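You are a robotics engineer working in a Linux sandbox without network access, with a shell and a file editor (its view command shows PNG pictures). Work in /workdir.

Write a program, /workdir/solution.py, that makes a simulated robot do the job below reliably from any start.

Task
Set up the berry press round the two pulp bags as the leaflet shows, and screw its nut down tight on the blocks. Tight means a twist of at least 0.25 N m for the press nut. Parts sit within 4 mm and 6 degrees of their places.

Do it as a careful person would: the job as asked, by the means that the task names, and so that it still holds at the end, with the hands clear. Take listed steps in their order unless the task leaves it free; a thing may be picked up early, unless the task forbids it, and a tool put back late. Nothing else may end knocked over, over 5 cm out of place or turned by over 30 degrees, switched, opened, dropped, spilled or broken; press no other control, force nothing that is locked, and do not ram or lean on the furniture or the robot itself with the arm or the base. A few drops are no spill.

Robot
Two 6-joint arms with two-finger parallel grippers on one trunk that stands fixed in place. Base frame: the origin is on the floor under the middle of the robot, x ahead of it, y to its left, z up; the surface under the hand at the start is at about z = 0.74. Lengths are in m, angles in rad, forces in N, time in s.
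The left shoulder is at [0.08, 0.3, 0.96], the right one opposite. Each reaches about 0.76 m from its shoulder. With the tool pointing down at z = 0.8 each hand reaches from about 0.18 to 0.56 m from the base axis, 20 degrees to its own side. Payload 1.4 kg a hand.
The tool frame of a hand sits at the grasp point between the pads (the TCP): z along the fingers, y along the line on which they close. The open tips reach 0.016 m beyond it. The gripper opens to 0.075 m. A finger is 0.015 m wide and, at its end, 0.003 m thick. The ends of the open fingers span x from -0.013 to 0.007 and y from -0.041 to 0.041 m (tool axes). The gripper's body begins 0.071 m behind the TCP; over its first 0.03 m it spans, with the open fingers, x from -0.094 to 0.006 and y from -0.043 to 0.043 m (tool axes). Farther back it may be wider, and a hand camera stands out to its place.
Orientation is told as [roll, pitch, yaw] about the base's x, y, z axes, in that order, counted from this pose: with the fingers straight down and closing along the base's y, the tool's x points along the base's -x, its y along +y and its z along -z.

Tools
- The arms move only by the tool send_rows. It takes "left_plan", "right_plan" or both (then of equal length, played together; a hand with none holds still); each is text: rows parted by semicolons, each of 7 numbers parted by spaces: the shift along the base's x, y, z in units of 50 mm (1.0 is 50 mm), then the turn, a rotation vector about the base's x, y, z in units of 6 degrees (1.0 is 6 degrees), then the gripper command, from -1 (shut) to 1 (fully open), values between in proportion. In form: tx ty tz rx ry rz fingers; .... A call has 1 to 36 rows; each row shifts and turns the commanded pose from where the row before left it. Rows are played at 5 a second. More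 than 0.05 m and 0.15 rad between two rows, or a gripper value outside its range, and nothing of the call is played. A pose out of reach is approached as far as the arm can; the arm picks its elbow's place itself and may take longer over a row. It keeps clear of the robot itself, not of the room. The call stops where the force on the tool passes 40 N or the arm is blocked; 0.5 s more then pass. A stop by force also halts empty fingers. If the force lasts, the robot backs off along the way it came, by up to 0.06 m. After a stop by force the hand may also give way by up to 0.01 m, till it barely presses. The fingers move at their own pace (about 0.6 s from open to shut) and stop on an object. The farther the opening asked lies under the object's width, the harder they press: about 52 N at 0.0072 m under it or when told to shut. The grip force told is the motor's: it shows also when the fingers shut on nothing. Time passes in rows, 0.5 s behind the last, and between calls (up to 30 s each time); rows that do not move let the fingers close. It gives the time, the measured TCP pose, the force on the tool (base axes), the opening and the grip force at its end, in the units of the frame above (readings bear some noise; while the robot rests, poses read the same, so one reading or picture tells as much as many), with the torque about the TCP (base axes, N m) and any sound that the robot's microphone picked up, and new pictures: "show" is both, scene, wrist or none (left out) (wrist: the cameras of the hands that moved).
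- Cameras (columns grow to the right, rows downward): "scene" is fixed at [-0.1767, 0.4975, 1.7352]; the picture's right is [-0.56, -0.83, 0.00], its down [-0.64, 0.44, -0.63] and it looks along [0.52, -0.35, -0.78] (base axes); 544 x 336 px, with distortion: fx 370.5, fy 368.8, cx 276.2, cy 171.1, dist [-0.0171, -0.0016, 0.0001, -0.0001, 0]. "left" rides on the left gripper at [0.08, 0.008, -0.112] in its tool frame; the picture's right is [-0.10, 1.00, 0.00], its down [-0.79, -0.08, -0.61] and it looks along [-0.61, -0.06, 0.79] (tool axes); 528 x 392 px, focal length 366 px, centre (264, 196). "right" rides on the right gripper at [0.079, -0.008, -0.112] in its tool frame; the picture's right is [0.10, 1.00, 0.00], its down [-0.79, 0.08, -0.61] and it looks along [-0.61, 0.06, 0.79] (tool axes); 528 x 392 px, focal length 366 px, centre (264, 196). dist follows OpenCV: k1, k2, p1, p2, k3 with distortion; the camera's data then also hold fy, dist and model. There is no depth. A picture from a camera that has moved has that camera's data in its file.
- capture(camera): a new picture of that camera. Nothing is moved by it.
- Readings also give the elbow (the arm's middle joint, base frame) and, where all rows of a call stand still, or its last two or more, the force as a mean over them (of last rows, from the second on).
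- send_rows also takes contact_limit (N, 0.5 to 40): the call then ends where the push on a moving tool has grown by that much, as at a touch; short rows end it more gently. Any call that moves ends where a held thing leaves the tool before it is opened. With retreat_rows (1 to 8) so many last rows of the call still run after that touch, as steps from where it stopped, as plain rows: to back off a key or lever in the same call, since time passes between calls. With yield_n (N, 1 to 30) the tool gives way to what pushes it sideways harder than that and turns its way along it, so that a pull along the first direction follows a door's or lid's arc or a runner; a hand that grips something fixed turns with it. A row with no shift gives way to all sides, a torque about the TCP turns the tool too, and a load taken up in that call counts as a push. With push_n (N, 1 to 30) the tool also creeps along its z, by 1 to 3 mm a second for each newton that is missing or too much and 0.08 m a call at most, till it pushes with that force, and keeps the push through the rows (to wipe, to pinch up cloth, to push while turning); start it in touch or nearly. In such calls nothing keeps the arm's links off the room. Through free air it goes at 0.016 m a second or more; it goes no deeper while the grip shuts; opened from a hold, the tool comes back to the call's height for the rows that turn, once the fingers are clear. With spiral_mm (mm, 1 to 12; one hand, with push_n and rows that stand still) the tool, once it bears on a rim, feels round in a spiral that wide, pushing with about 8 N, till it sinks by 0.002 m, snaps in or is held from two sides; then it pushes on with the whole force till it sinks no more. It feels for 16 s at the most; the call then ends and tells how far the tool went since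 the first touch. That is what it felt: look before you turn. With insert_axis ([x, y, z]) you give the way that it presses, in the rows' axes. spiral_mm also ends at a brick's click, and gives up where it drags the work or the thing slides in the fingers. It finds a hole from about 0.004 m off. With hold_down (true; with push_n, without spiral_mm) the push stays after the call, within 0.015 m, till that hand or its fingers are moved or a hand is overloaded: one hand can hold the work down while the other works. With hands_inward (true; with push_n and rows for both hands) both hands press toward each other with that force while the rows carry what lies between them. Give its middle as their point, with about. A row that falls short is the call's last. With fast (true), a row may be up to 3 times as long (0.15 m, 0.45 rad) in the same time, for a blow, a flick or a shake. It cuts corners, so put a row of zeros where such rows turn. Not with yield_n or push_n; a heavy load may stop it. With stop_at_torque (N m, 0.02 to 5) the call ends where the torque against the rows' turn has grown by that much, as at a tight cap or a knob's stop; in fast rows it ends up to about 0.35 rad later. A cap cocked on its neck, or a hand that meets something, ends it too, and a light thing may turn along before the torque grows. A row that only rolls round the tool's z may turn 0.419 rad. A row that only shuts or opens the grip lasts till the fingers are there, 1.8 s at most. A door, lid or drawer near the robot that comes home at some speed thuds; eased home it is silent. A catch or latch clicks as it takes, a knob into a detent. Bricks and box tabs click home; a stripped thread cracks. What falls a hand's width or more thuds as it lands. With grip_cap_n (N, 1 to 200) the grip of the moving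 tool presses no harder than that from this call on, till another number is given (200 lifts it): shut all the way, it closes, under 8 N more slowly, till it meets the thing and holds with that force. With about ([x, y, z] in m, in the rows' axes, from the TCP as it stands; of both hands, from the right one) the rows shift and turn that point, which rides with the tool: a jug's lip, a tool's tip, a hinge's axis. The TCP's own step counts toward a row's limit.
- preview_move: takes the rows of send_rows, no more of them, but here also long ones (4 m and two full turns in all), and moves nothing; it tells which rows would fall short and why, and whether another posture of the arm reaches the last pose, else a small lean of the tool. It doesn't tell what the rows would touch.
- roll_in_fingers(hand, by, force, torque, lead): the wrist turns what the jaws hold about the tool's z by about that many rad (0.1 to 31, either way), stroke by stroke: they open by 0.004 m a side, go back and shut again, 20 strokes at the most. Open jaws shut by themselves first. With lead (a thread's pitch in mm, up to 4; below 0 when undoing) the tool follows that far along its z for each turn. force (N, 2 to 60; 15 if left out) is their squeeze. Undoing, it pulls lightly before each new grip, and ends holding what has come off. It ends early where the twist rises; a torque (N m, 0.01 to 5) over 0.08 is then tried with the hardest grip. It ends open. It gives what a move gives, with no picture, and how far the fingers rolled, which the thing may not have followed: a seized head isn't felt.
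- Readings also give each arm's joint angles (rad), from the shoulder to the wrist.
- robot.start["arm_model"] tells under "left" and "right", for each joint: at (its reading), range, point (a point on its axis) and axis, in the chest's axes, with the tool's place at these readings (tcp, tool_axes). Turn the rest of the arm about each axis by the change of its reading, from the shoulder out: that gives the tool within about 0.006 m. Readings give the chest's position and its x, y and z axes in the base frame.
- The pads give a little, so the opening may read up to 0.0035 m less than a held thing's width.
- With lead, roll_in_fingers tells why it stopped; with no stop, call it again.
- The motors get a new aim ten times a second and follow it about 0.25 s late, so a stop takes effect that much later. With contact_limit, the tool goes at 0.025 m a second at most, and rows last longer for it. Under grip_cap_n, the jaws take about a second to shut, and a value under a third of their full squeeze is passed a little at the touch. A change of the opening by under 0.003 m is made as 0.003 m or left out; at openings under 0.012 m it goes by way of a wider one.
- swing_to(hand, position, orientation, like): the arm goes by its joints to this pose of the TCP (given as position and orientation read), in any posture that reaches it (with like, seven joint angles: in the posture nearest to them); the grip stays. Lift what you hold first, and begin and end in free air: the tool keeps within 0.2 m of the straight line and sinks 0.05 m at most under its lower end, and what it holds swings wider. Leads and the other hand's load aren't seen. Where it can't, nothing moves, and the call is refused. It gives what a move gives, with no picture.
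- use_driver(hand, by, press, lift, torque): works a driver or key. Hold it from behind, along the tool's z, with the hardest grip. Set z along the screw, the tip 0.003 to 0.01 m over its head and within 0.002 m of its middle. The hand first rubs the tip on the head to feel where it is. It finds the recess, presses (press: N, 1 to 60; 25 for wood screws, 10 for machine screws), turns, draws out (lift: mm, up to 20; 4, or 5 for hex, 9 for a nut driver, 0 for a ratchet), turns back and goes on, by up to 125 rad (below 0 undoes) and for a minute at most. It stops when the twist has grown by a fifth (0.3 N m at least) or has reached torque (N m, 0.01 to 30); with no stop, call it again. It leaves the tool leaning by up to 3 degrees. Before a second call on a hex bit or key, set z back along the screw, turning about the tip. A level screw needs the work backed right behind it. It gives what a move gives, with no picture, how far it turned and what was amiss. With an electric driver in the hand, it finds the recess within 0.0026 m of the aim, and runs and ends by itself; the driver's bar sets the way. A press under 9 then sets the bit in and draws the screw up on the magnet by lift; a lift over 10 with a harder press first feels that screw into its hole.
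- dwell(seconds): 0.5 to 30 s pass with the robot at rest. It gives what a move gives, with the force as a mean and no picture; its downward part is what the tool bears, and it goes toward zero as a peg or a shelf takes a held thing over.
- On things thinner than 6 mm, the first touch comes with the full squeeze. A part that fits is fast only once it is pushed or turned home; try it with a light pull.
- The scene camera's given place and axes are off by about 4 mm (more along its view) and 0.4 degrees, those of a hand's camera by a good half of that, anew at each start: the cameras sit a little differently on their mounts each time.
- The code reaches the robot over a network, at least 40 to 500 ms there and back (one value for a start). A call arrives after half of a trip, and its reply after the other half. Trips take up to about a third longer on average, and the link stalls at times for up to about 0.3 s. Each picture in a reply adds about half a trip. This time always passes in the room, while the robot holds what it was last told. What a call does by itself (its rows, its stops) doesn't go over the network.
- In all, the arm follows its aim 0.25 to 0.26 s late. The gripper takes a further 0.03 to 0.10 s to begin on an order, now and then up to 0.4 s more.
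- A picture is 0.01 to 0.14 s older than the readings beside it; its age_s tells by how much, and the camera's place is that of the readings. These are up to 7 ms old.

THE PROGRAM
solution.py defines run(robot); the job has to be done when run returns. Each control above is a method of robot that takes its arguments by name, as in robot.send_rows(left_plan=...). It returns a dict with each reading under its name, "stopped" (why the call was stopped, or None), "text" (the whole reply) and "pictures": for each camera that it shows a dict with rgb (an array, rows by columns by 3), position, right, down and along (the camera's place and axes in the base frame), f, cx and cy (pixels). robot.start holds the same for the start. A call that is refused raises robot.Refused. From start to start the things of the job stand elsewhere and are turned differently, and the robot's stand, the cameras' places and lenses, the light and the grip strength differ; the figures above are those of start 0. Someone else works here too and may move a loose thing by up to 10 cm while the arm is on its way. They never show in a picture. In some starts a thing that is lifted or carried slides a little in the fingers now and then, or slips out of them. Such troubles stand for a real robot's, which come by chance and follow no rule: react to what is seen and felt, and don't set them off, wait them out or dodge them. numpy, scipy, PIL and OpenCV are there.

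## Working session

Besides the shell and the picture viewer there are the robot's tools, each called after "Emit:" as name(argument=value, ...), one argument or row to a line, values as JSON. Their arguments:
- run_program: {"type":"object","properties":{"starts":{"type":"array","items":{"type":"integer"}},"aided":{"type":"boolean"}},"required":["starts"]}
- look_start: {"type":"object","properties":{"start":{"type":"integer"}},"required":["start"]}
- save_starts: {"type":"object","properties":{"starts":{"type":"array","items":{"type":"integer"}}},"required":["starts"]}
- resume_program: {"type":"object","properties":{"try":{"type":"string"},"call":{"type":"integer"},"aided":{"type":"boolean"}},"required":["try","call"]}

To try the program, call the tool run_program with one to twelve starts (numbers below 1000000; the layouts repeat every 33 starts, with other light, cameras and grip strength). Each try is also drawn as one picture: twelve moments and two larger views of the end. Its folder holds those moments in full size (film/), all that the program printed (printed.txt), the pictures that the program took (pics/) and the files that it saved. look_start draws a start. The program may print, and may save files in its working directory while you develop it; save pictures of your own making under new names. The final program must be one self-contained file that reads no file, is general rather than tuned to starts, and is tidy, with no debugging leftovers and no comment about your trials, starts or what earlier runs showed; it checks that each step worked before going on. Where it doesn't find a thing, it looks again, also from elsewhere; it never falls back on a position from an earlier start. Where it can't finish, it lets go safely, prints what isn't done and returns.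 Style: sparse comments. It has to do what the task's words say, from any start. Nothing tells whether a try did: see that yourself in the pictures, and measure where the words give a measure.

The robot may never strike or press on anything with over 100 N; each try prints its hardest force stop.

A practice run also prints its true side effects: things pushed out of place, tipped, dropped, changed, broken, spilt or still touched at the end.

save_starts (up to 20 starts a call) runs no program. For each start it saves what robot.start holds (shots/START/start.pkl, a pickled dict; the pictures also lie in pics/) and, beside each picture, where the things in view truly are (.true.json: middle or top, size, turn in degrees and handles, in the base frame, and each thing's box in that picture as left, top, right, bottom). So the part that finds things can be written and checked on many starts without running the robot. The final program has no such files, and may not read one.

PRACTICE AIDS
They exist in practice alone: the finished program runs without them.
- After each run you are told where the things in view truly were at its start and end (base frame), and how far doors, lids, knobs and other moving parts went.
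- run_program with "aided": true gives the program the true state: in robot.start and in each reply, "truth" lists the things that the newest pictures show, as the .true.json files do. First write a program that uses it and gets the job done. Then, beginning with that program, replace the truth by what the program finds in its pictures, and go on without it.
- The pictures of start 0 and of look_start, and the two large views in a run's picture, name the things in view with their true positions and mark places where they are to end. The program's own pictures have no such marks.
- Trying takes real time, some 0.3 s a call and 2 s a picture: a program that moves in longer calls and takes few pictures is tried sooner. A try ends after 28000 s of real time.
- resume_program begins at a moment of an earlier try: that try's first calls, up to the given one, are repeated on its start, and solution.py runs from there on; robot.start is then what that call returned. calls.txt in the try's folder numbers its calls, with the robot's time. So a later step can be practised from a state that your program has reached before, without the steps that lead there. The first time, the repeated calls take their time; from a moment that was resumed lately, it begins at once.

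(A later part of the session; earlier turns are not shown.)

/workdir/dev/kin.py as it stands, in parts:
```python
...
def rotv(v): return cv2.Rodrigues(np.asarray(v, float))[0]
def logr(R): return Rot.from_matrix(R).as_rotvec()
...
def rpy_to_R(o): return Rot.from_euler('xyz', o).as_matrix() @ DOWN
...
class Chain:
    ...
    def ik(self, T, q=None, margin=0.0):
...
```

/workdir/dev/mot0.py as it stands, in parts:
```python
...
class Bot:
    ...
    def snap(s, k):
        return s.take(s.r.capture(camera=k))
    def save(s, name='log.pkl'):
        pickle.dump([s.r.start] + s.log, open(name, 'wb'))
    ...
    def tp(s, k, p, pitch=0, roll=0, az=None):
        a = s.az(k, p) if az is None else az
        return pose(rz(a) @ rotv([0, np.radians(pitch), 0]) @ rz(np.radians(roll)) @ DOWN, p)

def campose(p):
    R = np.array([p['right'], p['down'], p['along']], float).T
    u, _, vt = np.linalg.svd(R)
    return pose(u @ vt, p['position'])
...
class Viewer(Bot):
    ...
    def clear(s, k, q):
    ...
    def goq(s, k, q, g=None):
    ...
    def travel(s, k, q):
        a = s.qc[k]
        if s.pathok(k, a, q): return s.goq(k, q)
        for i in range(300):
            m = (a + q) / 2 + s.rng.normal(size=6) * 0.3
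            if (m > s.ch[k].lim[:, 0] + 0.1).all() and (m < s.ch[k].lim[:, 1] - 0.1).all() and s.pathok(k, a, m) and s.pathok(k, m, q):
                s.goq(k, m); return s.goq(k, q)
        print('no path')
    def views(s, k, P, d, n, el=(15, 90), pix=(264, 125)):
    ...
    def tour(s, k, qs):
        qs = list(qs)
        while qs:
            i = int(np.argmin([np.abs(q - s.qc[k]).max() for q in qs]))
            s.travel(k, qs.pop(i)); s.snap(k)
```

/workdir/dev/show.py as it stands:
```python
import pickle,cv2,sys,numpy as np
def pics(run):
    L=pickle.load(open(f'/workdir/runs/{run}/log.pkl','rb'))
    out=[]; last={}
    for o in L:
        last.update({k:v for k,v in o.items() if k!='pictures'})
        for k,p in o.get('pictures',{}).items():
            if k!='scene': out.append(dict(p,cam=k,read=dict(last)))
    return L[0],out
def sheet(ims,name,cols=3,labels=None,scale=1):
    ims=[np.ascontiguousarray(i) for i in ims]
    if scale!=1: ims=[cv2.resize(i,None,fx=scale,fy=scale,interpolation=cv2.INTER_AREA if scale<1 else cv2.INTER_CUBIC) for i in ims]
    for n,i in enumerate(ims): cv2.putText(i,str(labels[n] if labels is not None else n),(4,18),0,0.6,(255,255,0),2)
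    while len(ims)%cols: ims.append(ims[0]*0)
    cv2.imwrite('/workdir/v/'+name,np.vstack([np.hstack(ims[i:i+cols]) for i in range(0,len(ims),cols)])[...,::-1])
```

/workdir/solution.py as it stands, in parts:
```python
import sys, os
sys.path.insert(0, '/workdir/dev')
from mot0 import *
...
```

View /workdir/v/a.png

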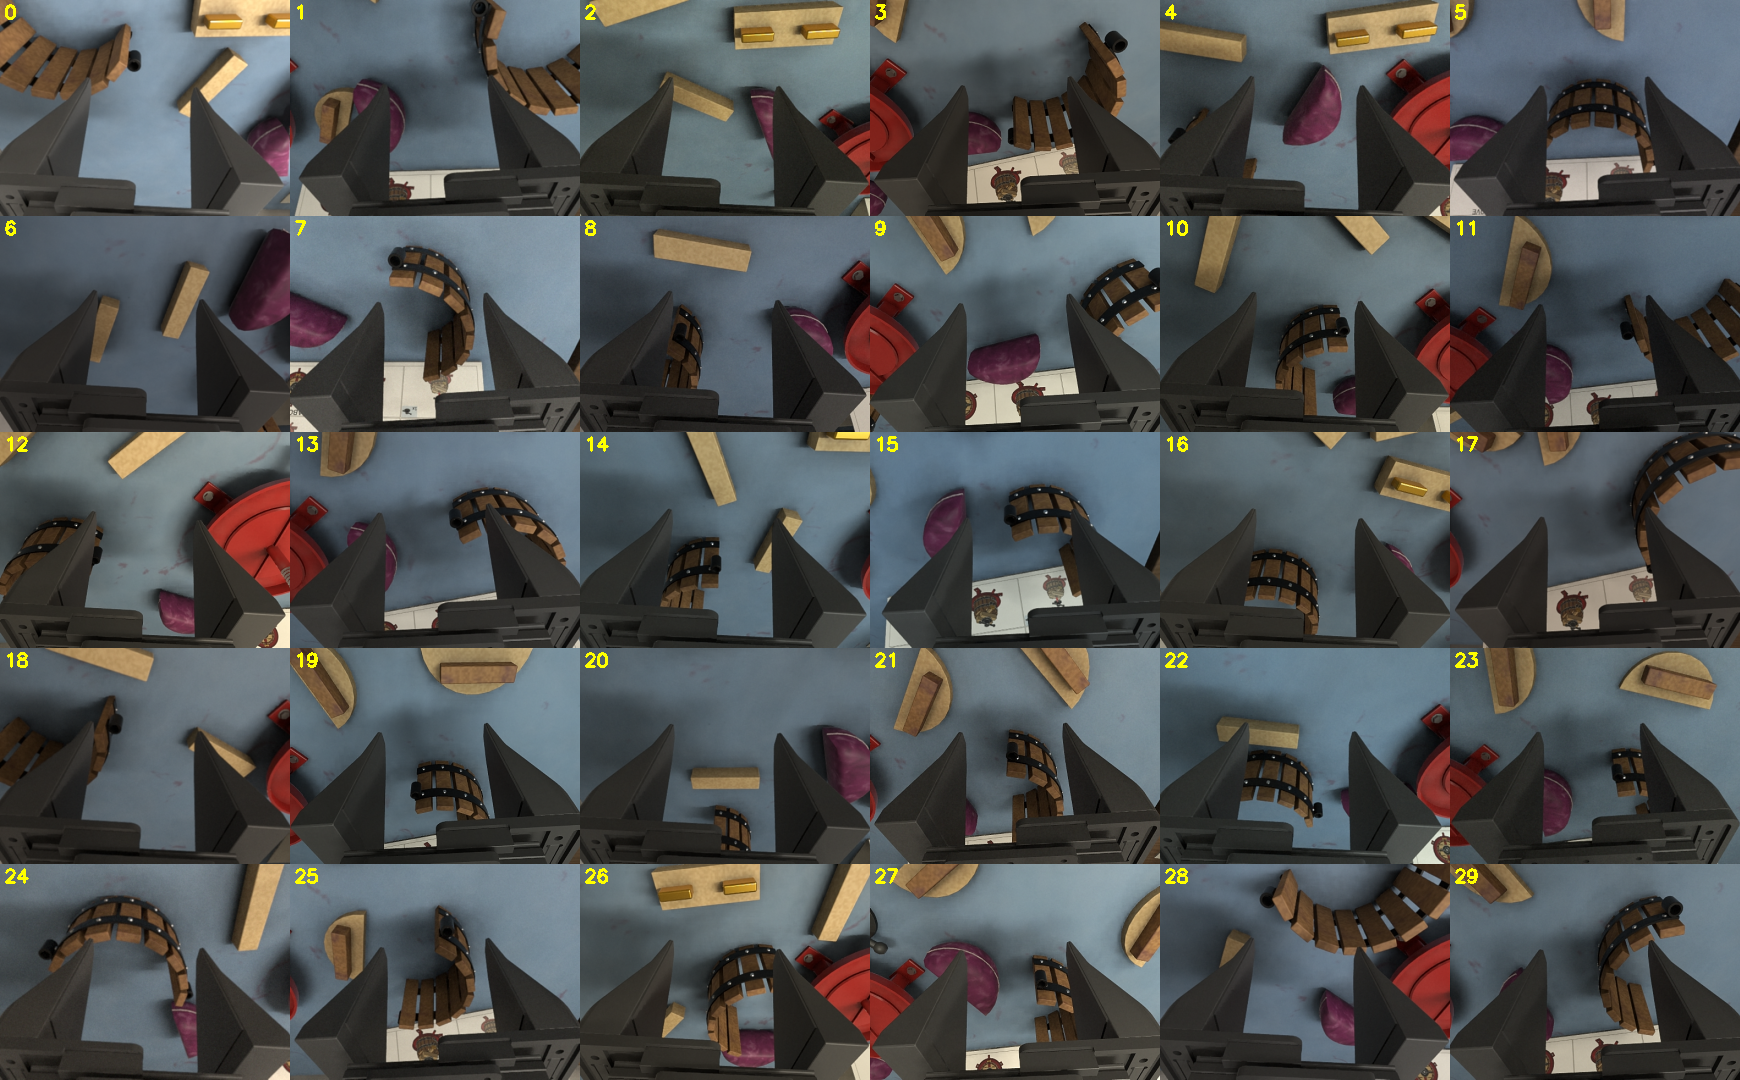

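```bash
cd /workdir && cat > dev/p1_base.py <<'EOF'
import itertools
import math

import cv2
import numpy as np
from scipy.spatial import cKDTree
from scipy.spatial.transform import Rotation

MM = 1e-3
DEG = math.pi / 180
TABLE = 0.74
SIDES = ("left", "right")
UP = np.array([0.0, 0.0, 1.0])
DOWN = np.diag([-1.0, 1.0, -1.0])


class Trouble(Exception):
    pass


# ---------------------------------------------------------------- geometry

def rot(v):
    return cv2.Rodrigues(np.asarray(v, float))[0]


def rotvec(R):
    return Rotation.from_matrix(R).as_rotvec()


def pose(R=None, p=(0, 0, 0)):
    T = np.eye(4)
    if R is not None:
        T[:3, :3] = R
    T[:3, 3] = p
    return T


def flat(x, y, z, yaw=0.0):
    return pose(rot([0, 0, yaw]), [x, y, z])


def inv(T):
    return pose(T[:3, :3].T, -T[:3, :3].T @ T[:3, 3])


def apply(T, P):
    return np.asarray(P, float) @ T[:3, :3].T + T[:3, 3]


def shifted(T, d):
    return pose(T[:3, :3], T[:3, 3] + d)


def nudged(T, d):
    return pose(rot(d[3:]) @ T[:3, :3], T[:3, 3] + d[:3])


def gap(A, B):
    """The shift and turn that take pose A to pose B."""
    return np.r_[B[:3, 3] - A[:3, 3], rotvec(B[:3, :3] @ A[:3, :3].T)]


def yaw_of(T):
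    return math.atan2(T[1, 0], T[0, 0])


def lean_of(T):
    return math.acos(min(1.0, max(-1.0, T[2, 2])))


def wrap(a):
    return (a + math.pi) % (2 * math.pi) - math.pi


def norm(v):
    return np.linalg.norm(v, axis=-1)


def unit(v):
    return v / np.maximum(norm(v), 1e-12)[..., None]


def skew(v):
    return np.array([[0, -v[2], v[1]], [v[2], 0, -v[0]], [-v[1], v[0], 0]])


def square_up(R):
    u, _, vt = np.linalg.svd(R)
    return u @ vt

EOF
cat > dev/p2_mesh.py <<'EOF'

# ---------------------------------------------------------------- meshes

BLUE, RED, PURPLE, WOOD, BRASS, DARK, STEEL, UNSEEN = range(8)


def prism(outline, z0, z1):
    return np.array([[(x, y, z) for x, y in outline] for z in (z0, z1)], float)


def box(x0, x1, y0, y1, z0, z1):
    return prism([(x0, y0), (x1, y0), (x1, y1), (x0, y1)], z0, z1)


def lathe(profile, n):
    a = np.arange(n) * 2 * math.pi / n
    return np.array([np.c_[r * np.cos(a), r * np.sin(a), np.full(n, z)] for r, z in profile])


def moved(rings, p=(0, 0, 0), turn=(0, 0, 0)):
    return rings @ rot(turn).T + p


class Shape:
    """A mesh made of solids; each solid is a stack of closed rings (in mm) and a material."""

    def __init__(self, solids):
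        verts, quads, edges, owner, stuff, first = [], [], [], [], [], [0]
        for k, (rings, material) in enumerate(solids):
            rings = np.concatenate([rings[:1] * 0 + rings[0].mean(0), rings, rings[:1] * 0 + rings[-1].mean(0)]) * MM
            m, n = rings.shape[:2]
            v = np.arange(m * n).reshape(m, n)
            w = np.roll(v, -1, 1)
            q = np.stack([v[:-1], w[:-1], w[1:], v[1:]], -1).reshape(-1, 4)
            P = rings.reshape(-1, 3)[q]
            if (np.cross(P[:, 2] - P[:, 0], P[:, 3] - P[:, 1]) * P.mean(1)).sum() < 0:
                q = q[:, ::-1]
            f = v[:-1] + first[-1]
            v0 = sum(map(len, verts))
            edges += [np.stack([v[1:-1] + v0, w[1:-1] + v0, f[:-1], f[1:]], -1).reshape(-1, 4),
                      np.stack([v[1:-2] + v0, v[2:-1] + v0, f[1:-1], np.roll(f, 1, 1)[1:-1]], -1).reshape(-1, 4)]
            verts.append(rings.reshape(-1, 3))
            quads.append(q + v0)
            owner += [k] * len(q)
            stuff += [material] * len(q)
            first.append(first[-1] + len(q))
        self.verts, self.quads, self.edges = np.vstack(verts), np.vstack(quads), np.vstack(edges)
        self.owner, self.stuff, self.first = np.array(owner), np.array(stuff), first
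        P = self.verts[self.quads]
        self.cross = np.cross(P[:, 2] - P[:, 0], P[:, 3] - P[:, 1])
        self.normals, self.middles = unit(self.cross), P.mean(1)
        self.sharp = (self.normals[self.edges[:, 2]] * self.normals[self.edges[:, 3]]).sum(1) < 0.6
        self.lo, self.hi = self.verts.min(0), self.verts.max(0)
        self.centre = (self.lo + self.hi) / 2
        self.radius = norm(self.verts - self.centre).max()
        self.clouds = {}

    def cloud(self, step):
        """Evenly spread surface points, with their normals and materials."""
        if step not in self.clouds:
            rng = np.random.default_rng(0)
            area = norm(self.cross) / 2
            f = rng.choice(len(area), int(8 * area.sum() / step ** 2) + 50, p=area / area.sum())
            s, t = rng.random((2, len(f), 1))
            a, b, c, d = self.verts[self.quads[f]].transpose(1, 0, 2)
            P = (a * (1 - s) + b * s) * (1 - t) + (d * (1 - s) + c * s) * t
            cell = np.c_[np.floor(P / step), np.round(self.normals[f] * 0.7)]
            keep = np.unique(cell, axis=0, return_index=True)[1]
            self.clouds[step] = P[keep], self.normals[f[keep]], self.stuff[f[keep]]
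        return self.clouds[step]


class Render:
    """What a camera sees of some (shape, pose) pairs: a face per pixel, and the visible edges."""

    def __init__(self, view, eye, things):
        self.view, self.things = view, things
        h, w = view.size
        self.face = np.full((h, w), -1, np.int32)
        self.near = np.zeros((h, w), np.float32)
        self.seen, planes, stuff, thing, solid, base = {}, [], [], [], [], 0
        us, vs = (np.arange(w, dtype=np.float32) - view.cx) / view.f, (np.arange(h, dtype=np.float32) - view.cy) / view.f
        for k, (shape, T) in enumerate(things):
            M = inv(eye) @ T
            c = apply(M, shape.centre)
            if (abs(c[0]) - c[2] * w / 2 / view.f > 1.3 * shape.radius
                    or abs(c[1]) - c[2] * h / 2 / view.f > 1.2 * shape.radius):
                continue
            V, N, C = apply(M, shape.verts), shape.normals @ M[:3, :3].T, apply(M, shape.middles)
            offset = (N * C).sum(1)
            front = offset < -1e-7
            plane = (N / np.where(front, offset, -1.0)[:, None]).astype(np.float32)
            pix = np.clip(view.project(V), -3000, 3000)[shape.quads]
            drawn = (front & (V[shape.quads, 2].min(1) > 0.008) & (pix.max(1) > 0).all(1) & (pix.min(1) < (w, h)).all(1))
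            for a, b in zip(shape.first, shape.first[1:]):
                fs = a + np.flatnonzero(drawn[a:b])
                if not len(fs):
                    continue
                fs = fs[np.argsort(-norm(C[fs]))]
                x0, y0 = np.maximum(pix[fs].min((0, 1)), 0).astype(int)
                x1, y1 = np.minimum(pix[fs].max((0, 1)) + 2, (w, h)).astype(int)
                ids = np.full((y1 - y0, x1 - x0), -1, np.int32)
                for f, poly in zip(fs.tolist(), np.round((pix[fs] - (x0, y0)) * 8).astype(np.int32)):
                    cv2.fillConvexPoly(ids, poly, f, 8, 3)
                near = plane[ids, 0] * us[x0:x1] + plane[ids, 1] * vs[y0:y1, None] + plane[ids, 2]
                near = np.minimum(near, 1 / V[shape.quads[fs], 2].min())
                win = (ids >= 0) & (near > self.near[y0:y1, x0:x1])
                self.near[y0:y1, x0:x1][win] = near[win]
                self.face[y0:y1, x0:x1][win] = ids[win] + base
            self.seen[k] = V, C, front, base
            planes.append(plane)
            stuff.append(shape.stuff)
            thing.append(np.full(len(N), k))
            solid.append(shape.owner + base)
            base += len(N)
        self.planes = np.vstack(planes + [np.zeros((1, 3))])
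        self.stuff = np.concatenate(stuff + [[BLUE]])
        self.thing = np.concatenate(thing + [[-1]])
        self.solid = np.concatenate(solid + [[-1]])

    def at(self, pix):
        h, w = self.view.size
        return self.face[np.clip(np.round(pix[:, 1]).astype(int), 0, h - 1), np.clip(np.round(pix[:, 0]).astype(int), 0, w - 1)]

    def edges(self, k, step=4.0):
        """Points on thing k's visible edges: own coordinates, outward picture normals, materials within and without."""
        if k not in self.seen:
            return None
        shape, view = self.things[k][0], self.view
        V, C, front, base = self.seen[k]
        E = shape.edges
        fa, fb = front[E[:, 2]], front[E[:, 3]]
        E = E[((fa != fb) | (fa & shape.sharp)) & (V[E[:, :2], 2].min(1) > 0.02) & (shape.stuff[E[:, 2]] != UNSEEN)]
        A, B = view.project(V[E[:, 0]]), view.project(V[E[:, 1]])
        count = np.diff(np.floor(np.r_[0, np.cumsum(np.minimum(norm(B - A), 800))] / step)).astype(int)
        i = np.repeat(np.arange(len(E)), count)
        t = ((np.arange(len(i)) - np.repeat(np.cumsum(count) - count, count) + 0.5) / count[i])[:, None]
        E, along = E[i], unit(B - A)[i]
        P = V[E[:, 0]] * (1 - t) + V[E[:, 1]] * t
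        pix = view.project(P)
        own = np.where(front[E[:, 2]], E[:, 2], E[:, 3])
        n = along[:, ::-1] * (1, -1)
        n *= np.where(((view.project(C[own]) - pix) * n).sum(1) > 0, -1, 1)[:, None]
        inner, outer = self.at(pix - 1.8 * n), self.at(pix + 2.2 * n)
        ok = view.inside(pix, 3) & (self.solid[inner] == shape.owner[own] + base)
        for f in (inner, outer):
            ok &= (self.planes[f] * P).sum(1) * (1 - 0.005 / P[:, 2]) < 1
        ok &= self.stuff[outer] != UNSEEN
        if not ok.any():
            return None
        E, t = E[ok], t[ok]
        return dict(points=shape.verts[E[:, 0]] * (1 - t) + shape.verts[E[:, 1]] * t, normal=n[ok], ends=E[:, :2], t=t,
                    inner=shape.stuff[own[ok]], outer=self.stuff[outer[ok]], behind=self.thing[outer[ok]],
                    solid=shape.owner[own[ok]], rim=front[E[:, 2]] != front[E[:, 3]])

EOF
python3 - <<'EOF'
import sys; sys.path.insert(0,'/workdir/dev')
from show import *
s,P=pics('006_start0')
# finger pictures enlarged with a pixel grid
out=[]
for i in (1,2,4):
    im=(255*(P[i]['rgb']/255.)**0.6).astype(np.uint8)[120:]
    im=cv2.resize(im,None,fx=2.4,fy=2.4,interpolation=cv2.INTER_CUBIC)
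    for x in range(0,528,40): cv2.line(im,(int((x+.5)*2.4),0),(int((x+.5)*2.4),8),(255,255,0)); cv2.putText(im,str(x),(int(x*2.4),22),0,0.4,(255,255,0))
    for y in range(120,392,20): cv2.line(im,(0,int((y-119.5)*2.4)),(8,int((y-119.5)*2.4)),(255,255,0)); cv2.putText(im,str(y),(10,int((y-118)*2.4)),0,0.4,(255,255,0))
    out.append(im); print(P[i]['read']['left_opening'])
cv2.imwrite('/workdir/v/a.png',np.vstack(out)[...,::-1])
EOF
```

```text
0.075
0.038
0.0
```

View /workdir/v/a.png

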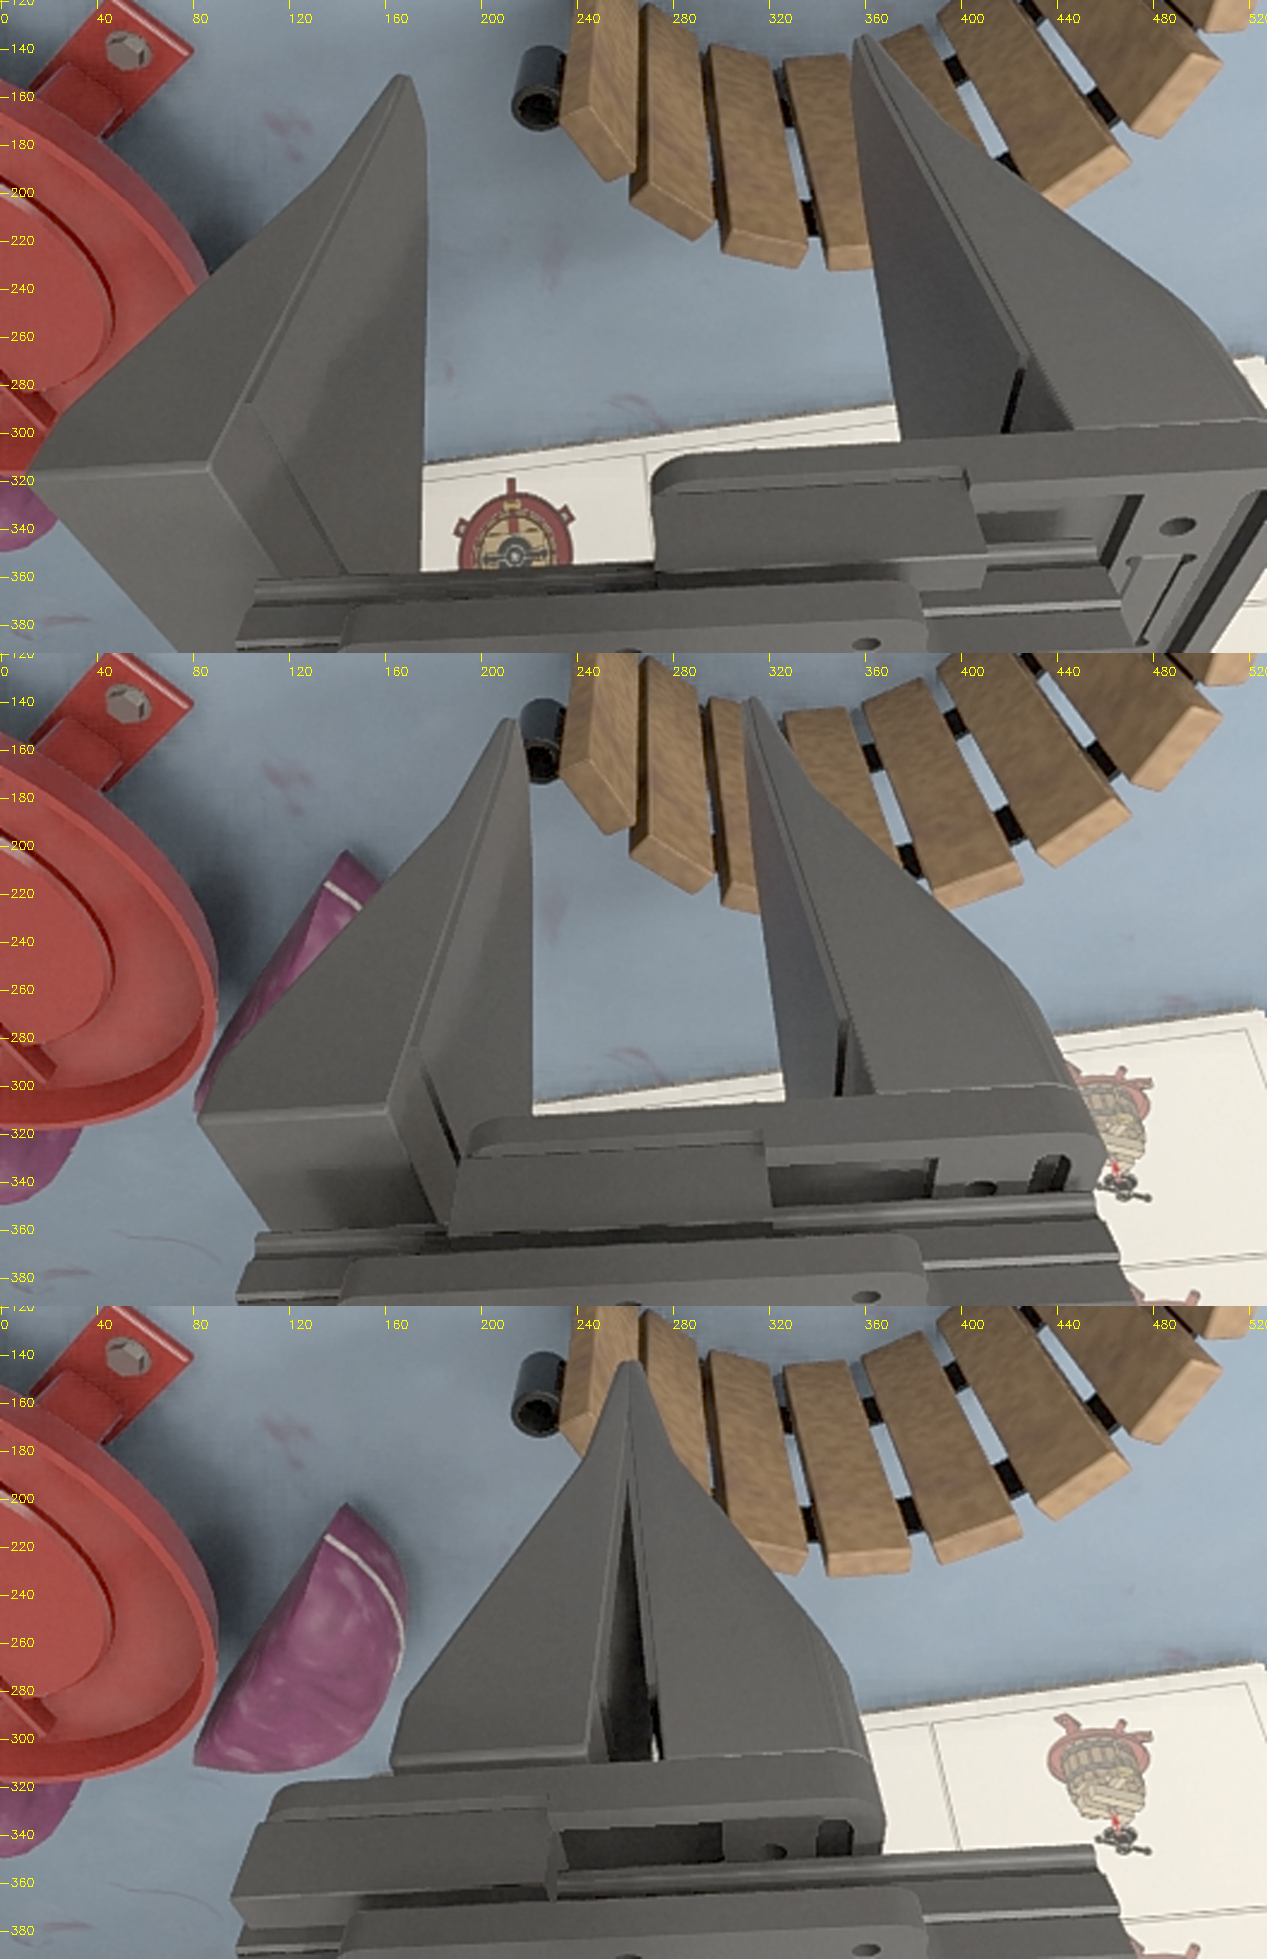

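```bash
cd /workdir && python3 - <<'EOF'
import sys; sys.path.insert(0,'/workdir/dev')
from show import *
from mot0 import *
s,P=pics('006_start0')
for i in (0,1,2,20,33,40):
    p=P[i]; k=p['cam']; X=np.linalg.inv(pose(rpy_to_R(p['read'][k+'_orientation']),p['read'][k+'_position']))@campose(p)
    print(k,X[:3,3].round(4),logr(X[:3,:3]).round(4))
p=P[1]; X=np.linalg.inv(pose(rpy_to_R(p['read']['left_orientation']),p['read']['left_position']))@campose(p)
def tri(pts,sg):
    A=[];b=[]
    for (u,v),o,y0 in zip(pts,(0.075,0.038,0.0),(0,653,1306)):
        if u is None: continue
        d=X[:3,:3]@np.array([(u/2.4-.5-264)/366.2,((v-y0)/2.4+119.5-196)/366.2,1]); d/=np.linalg.norm(d)
        M=np.eye(3)-np.outer(d,d); A.append(M); b.append(M@(X[:3,3]-[0,sg*o/2,0]))
    return (np.linalg.lstsq(np.vstack(A),np.hstack(b),rcond=None)[0]*1000).round(1)
for n,pts in dict(tip=[(403,76),(509,719),(625,1362)],inner=[(210,468),(387,1106),(587,1748)],outer=[(24,478),(199,1118),(393,1760)],pad=[(249,403),(415,1047),(594,1688)],bend=[(58,415),(222,1062),(405,1700)],conc=[(322,178),(445,822),(580,1470)]).items(): print(n,tri(pts,-1))
for n,pts in dict(tip=[(864,36),(752,698),(634,1360)],pad=[(1027,355),(848,1018),(658,1680)],bar=[(655,478),(468,1140),(272,1800)],bar2=[(968,480),(763,1143),(548,1806)],base=[(1073,430),(877,1093),(663,1758)],conc=[(948,125),(820,790),(675,1465)]).items(): print(n,tri(pts,1))
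EOF
cat > solution.py <<'EOF'
import sys, os
sys.path.insert(0, '/workdir/dev')
from mot0 import *
def run(robot):
    b = Viewer(robot)
    press = np.array([0.5, -0.05, 0.78])
    b.obs = [(c, r * 0.6, h) for c, r, h in b.obs]
    b.obs.append((press[:2], 0.11, 0.79)); b.obs.append((press[:2], 0.04, 0.97))
    tr = robot.start['truth']
    for k in ('left', 'right'):
        b.goq(k, b.qc[k] + [0, -0.1, 0, -0.1, 0, 0])
        qs = []
        for t in tr:
            if t['name'] in ('pulp bag', 'staple holder') and (t['centre'][1] > 0) == (k == 'left'):
                qs += b.views(k, np.array(t['centre']), 0.225, 7, el=(10, 90), pix=(264, 110))
            if t['name'] in ('press nut',) and k == 'right':
                qs += b.views(k, np.array(t['centre']), 0.225, 5, el=(10, 90), pix=(264, 110))
        print(k, len(qs))
        b.tour(k, qs)
        b.travel(k, b.ch[k].q0 + [-0.1, -0.3, 0, -0.3, 0, 0])
    # left camera looks at the right hand
    k = 'left'
    u = np.array([0, -1, 0.0]); P = np.array([0.38, -0.1, 1.0])
    for roll in np.arange(0, 6.28, 0.2):
        v = np.array([0, -0.25, 1]); v /= np.linalg.norm(v)
        R = rotv(u * roll) @ Rot.align_vectors([u], [v])[0].as_matrix()
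        T = pose(R, P - u * 0.42) @ np.linalg.inv(b.X[k])
        q, ok = b.ch[k].ik(T, margin=0.1)
        if ok and b.clear(k, q) and T[2, 2] < -0.4: break
    print(ok, q)
    b.travel(k, q)
    for roll in (-100, -45, 0, 45, 90):
        q, ok = b.ch['right'].ik(b.tp('right', [0.34, -0.13, 0.92], 0, roll - 30), margin=0.02)
        b.goq('right', q); b.snap('left')
    b.save()
EOF
```

```text
right [ 0.0798 -0.0078 -0.1112] [-0.5332 -0.4825  1.4169]
left [ 0.0791  0.0079 -0.1115] [-0.4967 -0.5473  1.6032]
left [ 0.0792  0.0078 -0.1116] [-0.4974 -0.5468  1.6021]
left [ 0.0793  0.0083 -0.1118] [-0.4964 -0.5463  1.6038]
right [ 0.0799 -0.0078 -0.1112] [-0.5333 -0.4828  1.4173]
right [ 0.0789 -0.0075 -0.1105] [-0.5398 -0.4826  1.4163]
tip [ 7.4 -0.8 16.3]
inner [  8.7  -3.8 -60. ]
outer [  9.  -22.6 -60.2]
pad [  6.8  -3.6 -51.1]
bend [  9.2 -22.9 -53.2]
conc [  6.7  -7.1 -11. ]
tip [ 7.5  0.9 16. ]
pad [  7.5   3.5 -51.6]
bar [  6.3 -34.7 -62.4]
bar2 [  8.4  -6.8 -66. ]
base [  8.8   3.9 -61.9]
conc [  7.9   6.8 -12.5]
```

Emit:
run_program(
  starts=[4],
  aided=true,
)

```text
start 4: the program ran to its end; ended at 142 s after 76 calls; force stops 0; side effects: none; picture: runs/007_start4/film.png
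truly, at the start (base frame, m): pulp bag middle [0.501, -0.27, 0.771], turned 70.0 degrees; basket half middle [0.624, -0.43, 0.787], turned -57.0 degrees; brass staple middle [0.389, -0.254, 0.766], turned -74.0 degrees; half-round board middle [0.425, 0.132, 0.758], turned -164.0 degrees; press block middle [0.286, -0.42, 0.753], turned 88.0 degrees; pulp bag middle [0.547, 0.073, 0.771], turned 88.0 degrees; basket half middle [0.548, 0.242, 0.787], turned 2.0 degrees; brass staple middle [0.371, -0.191, 0.766], turned -74.0 degrees; half-round board middle [0.394, 0.313, 0.758], turned -155.0 degrees; press block middle [0.428, -0.429, 0.753], turned -91.0 degrees; press nut middle [0.317, -0.061, 0.758], turned -42.0 degrees; staple holder middle [0.38, -0.222, 0.754], turned -74.0 degrees; leaflet middle [0.779, 0.222, 0.873], turned -81.0 degrees
truly, at the end (base frame, m): basket half middle [0.624, -0.43, 0.787], turned -57.0 degrees; half-round board middle [0.425, 0.132, 0.758], turned -164.0 degrees; press block middle [0.286, -0.42, 0.753], turned 88.0 degrees; pulp bag middle [0.547, 0.073, 0.771], turned 88.0 degrees; basket half middle [0.548, 0.242, 0.787], turned 2.0 degrees; half-round board middle [0.394, 0.313, 0.758], turned -155.0 degrees; press block middle [0.428, -0.429, 0.753], turned -91.0 degrees; press nut middle [0.317, -0.061, 0.758], turned -42.0 degrees; staple holder middle [0.38, -0.222, 0.754], turned -74.0 degrees; leaflet middle [0.779, 0.222, 0.873], turned -81.0 degrees
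left 7
right 19
no path
no path
no path
False [-0.06092963  0.3073798   1.52117921  1.43589     0.42306944 -1.61983516]
```

```bash
cd /workdir; python3 -c "
import sys; sys.path.insert(0,'dev')
from show import *
s,P=pics('007_start4'); print(len(P))
sheet([p['rgb'] for p in P[3:]],'a.png',6,range(3,60),scale=0.6)
"
```

```text
33
```

View /workdir/v/a.png

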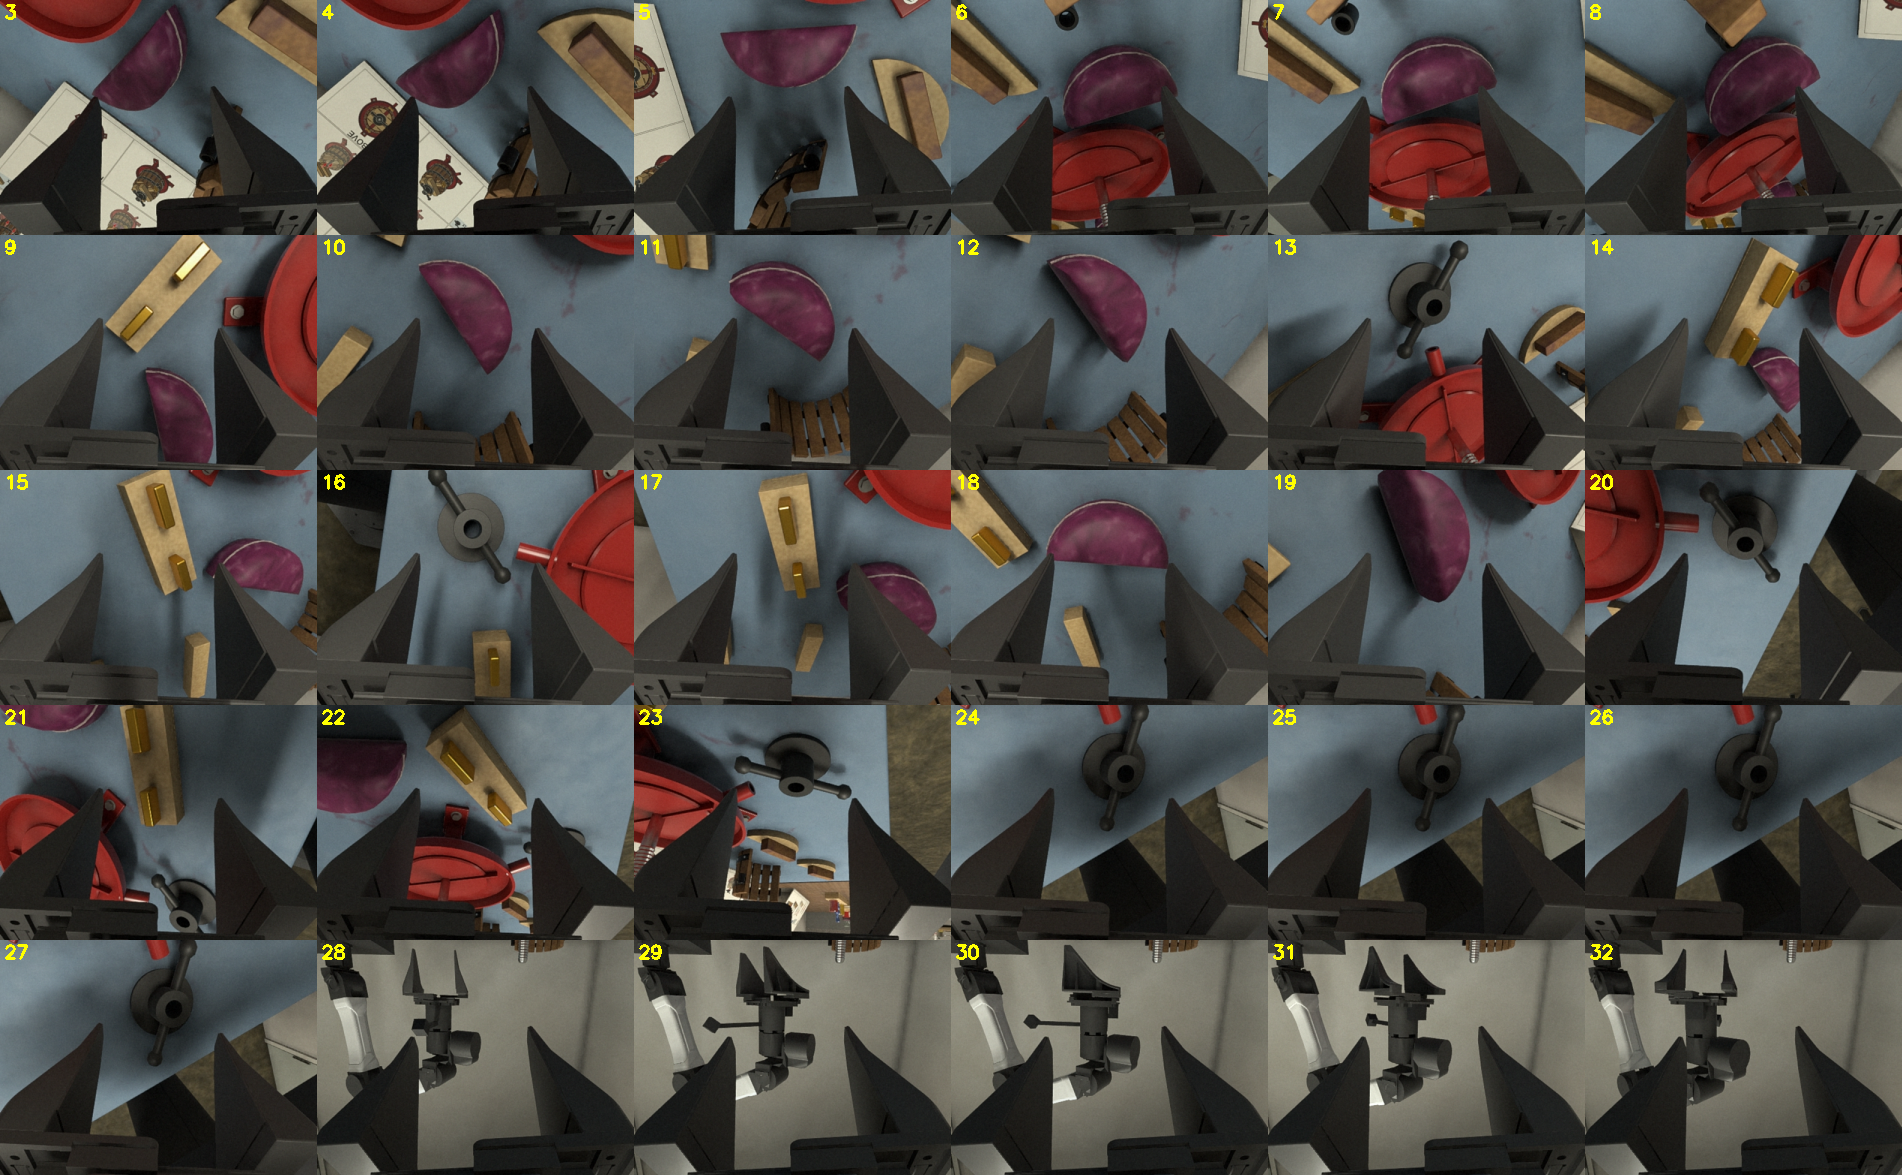

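```bash
cd /workdir; python3 - <<'EOF'
import sys; sys.path.insert(0,'dev')
from show import *
from mot0 import *
s,P=pics('007_start4')
g=lambda im:(255*(im/255.)**0.65).astype(np.uint8)
ims=[]
for i in (28,30,32):
    p=P[i]; im=cv2.resize(g(p['rgb'][0:280,100:380]),None,fx=2,fy=2,interpolation=cv2.INTER_CUBIC)
    T=pose(rpy_to_R(p['read']['right_orientation']),p['read']['right_position']); M=np.linalg.inv(campose(p))@T
    for a in np.arange(-0.1,0.11,0.02):
        for z in np.arange(-0.24,0.021,0.02):
            X=M@(np.array([a,0,z,1]) if i==30 else np.array([-0.044,a,z,1]))
            u,v=(X[0]/X[2]*366.2+264-100)*2,(X[1]/X[2]*366.2+196)*2
            cv2.circle(im,(int(u),int(v)),3 if abs(a)<1e-6 and abs(z)<1e-6 else 1,(255,255,0),-1)
    ims.append(im)
for i,x,y in ((8,160,20),(19,130,0),(22,150,0)): ims.append(cv2.resize(g(P[i]['rgb'][y:y+224,x:x+224]),(560,560),interpolation=cv2.INTER_CUBIC))
sheet(ims,'a.png',3)
EOF
```

```text
(no output)
```

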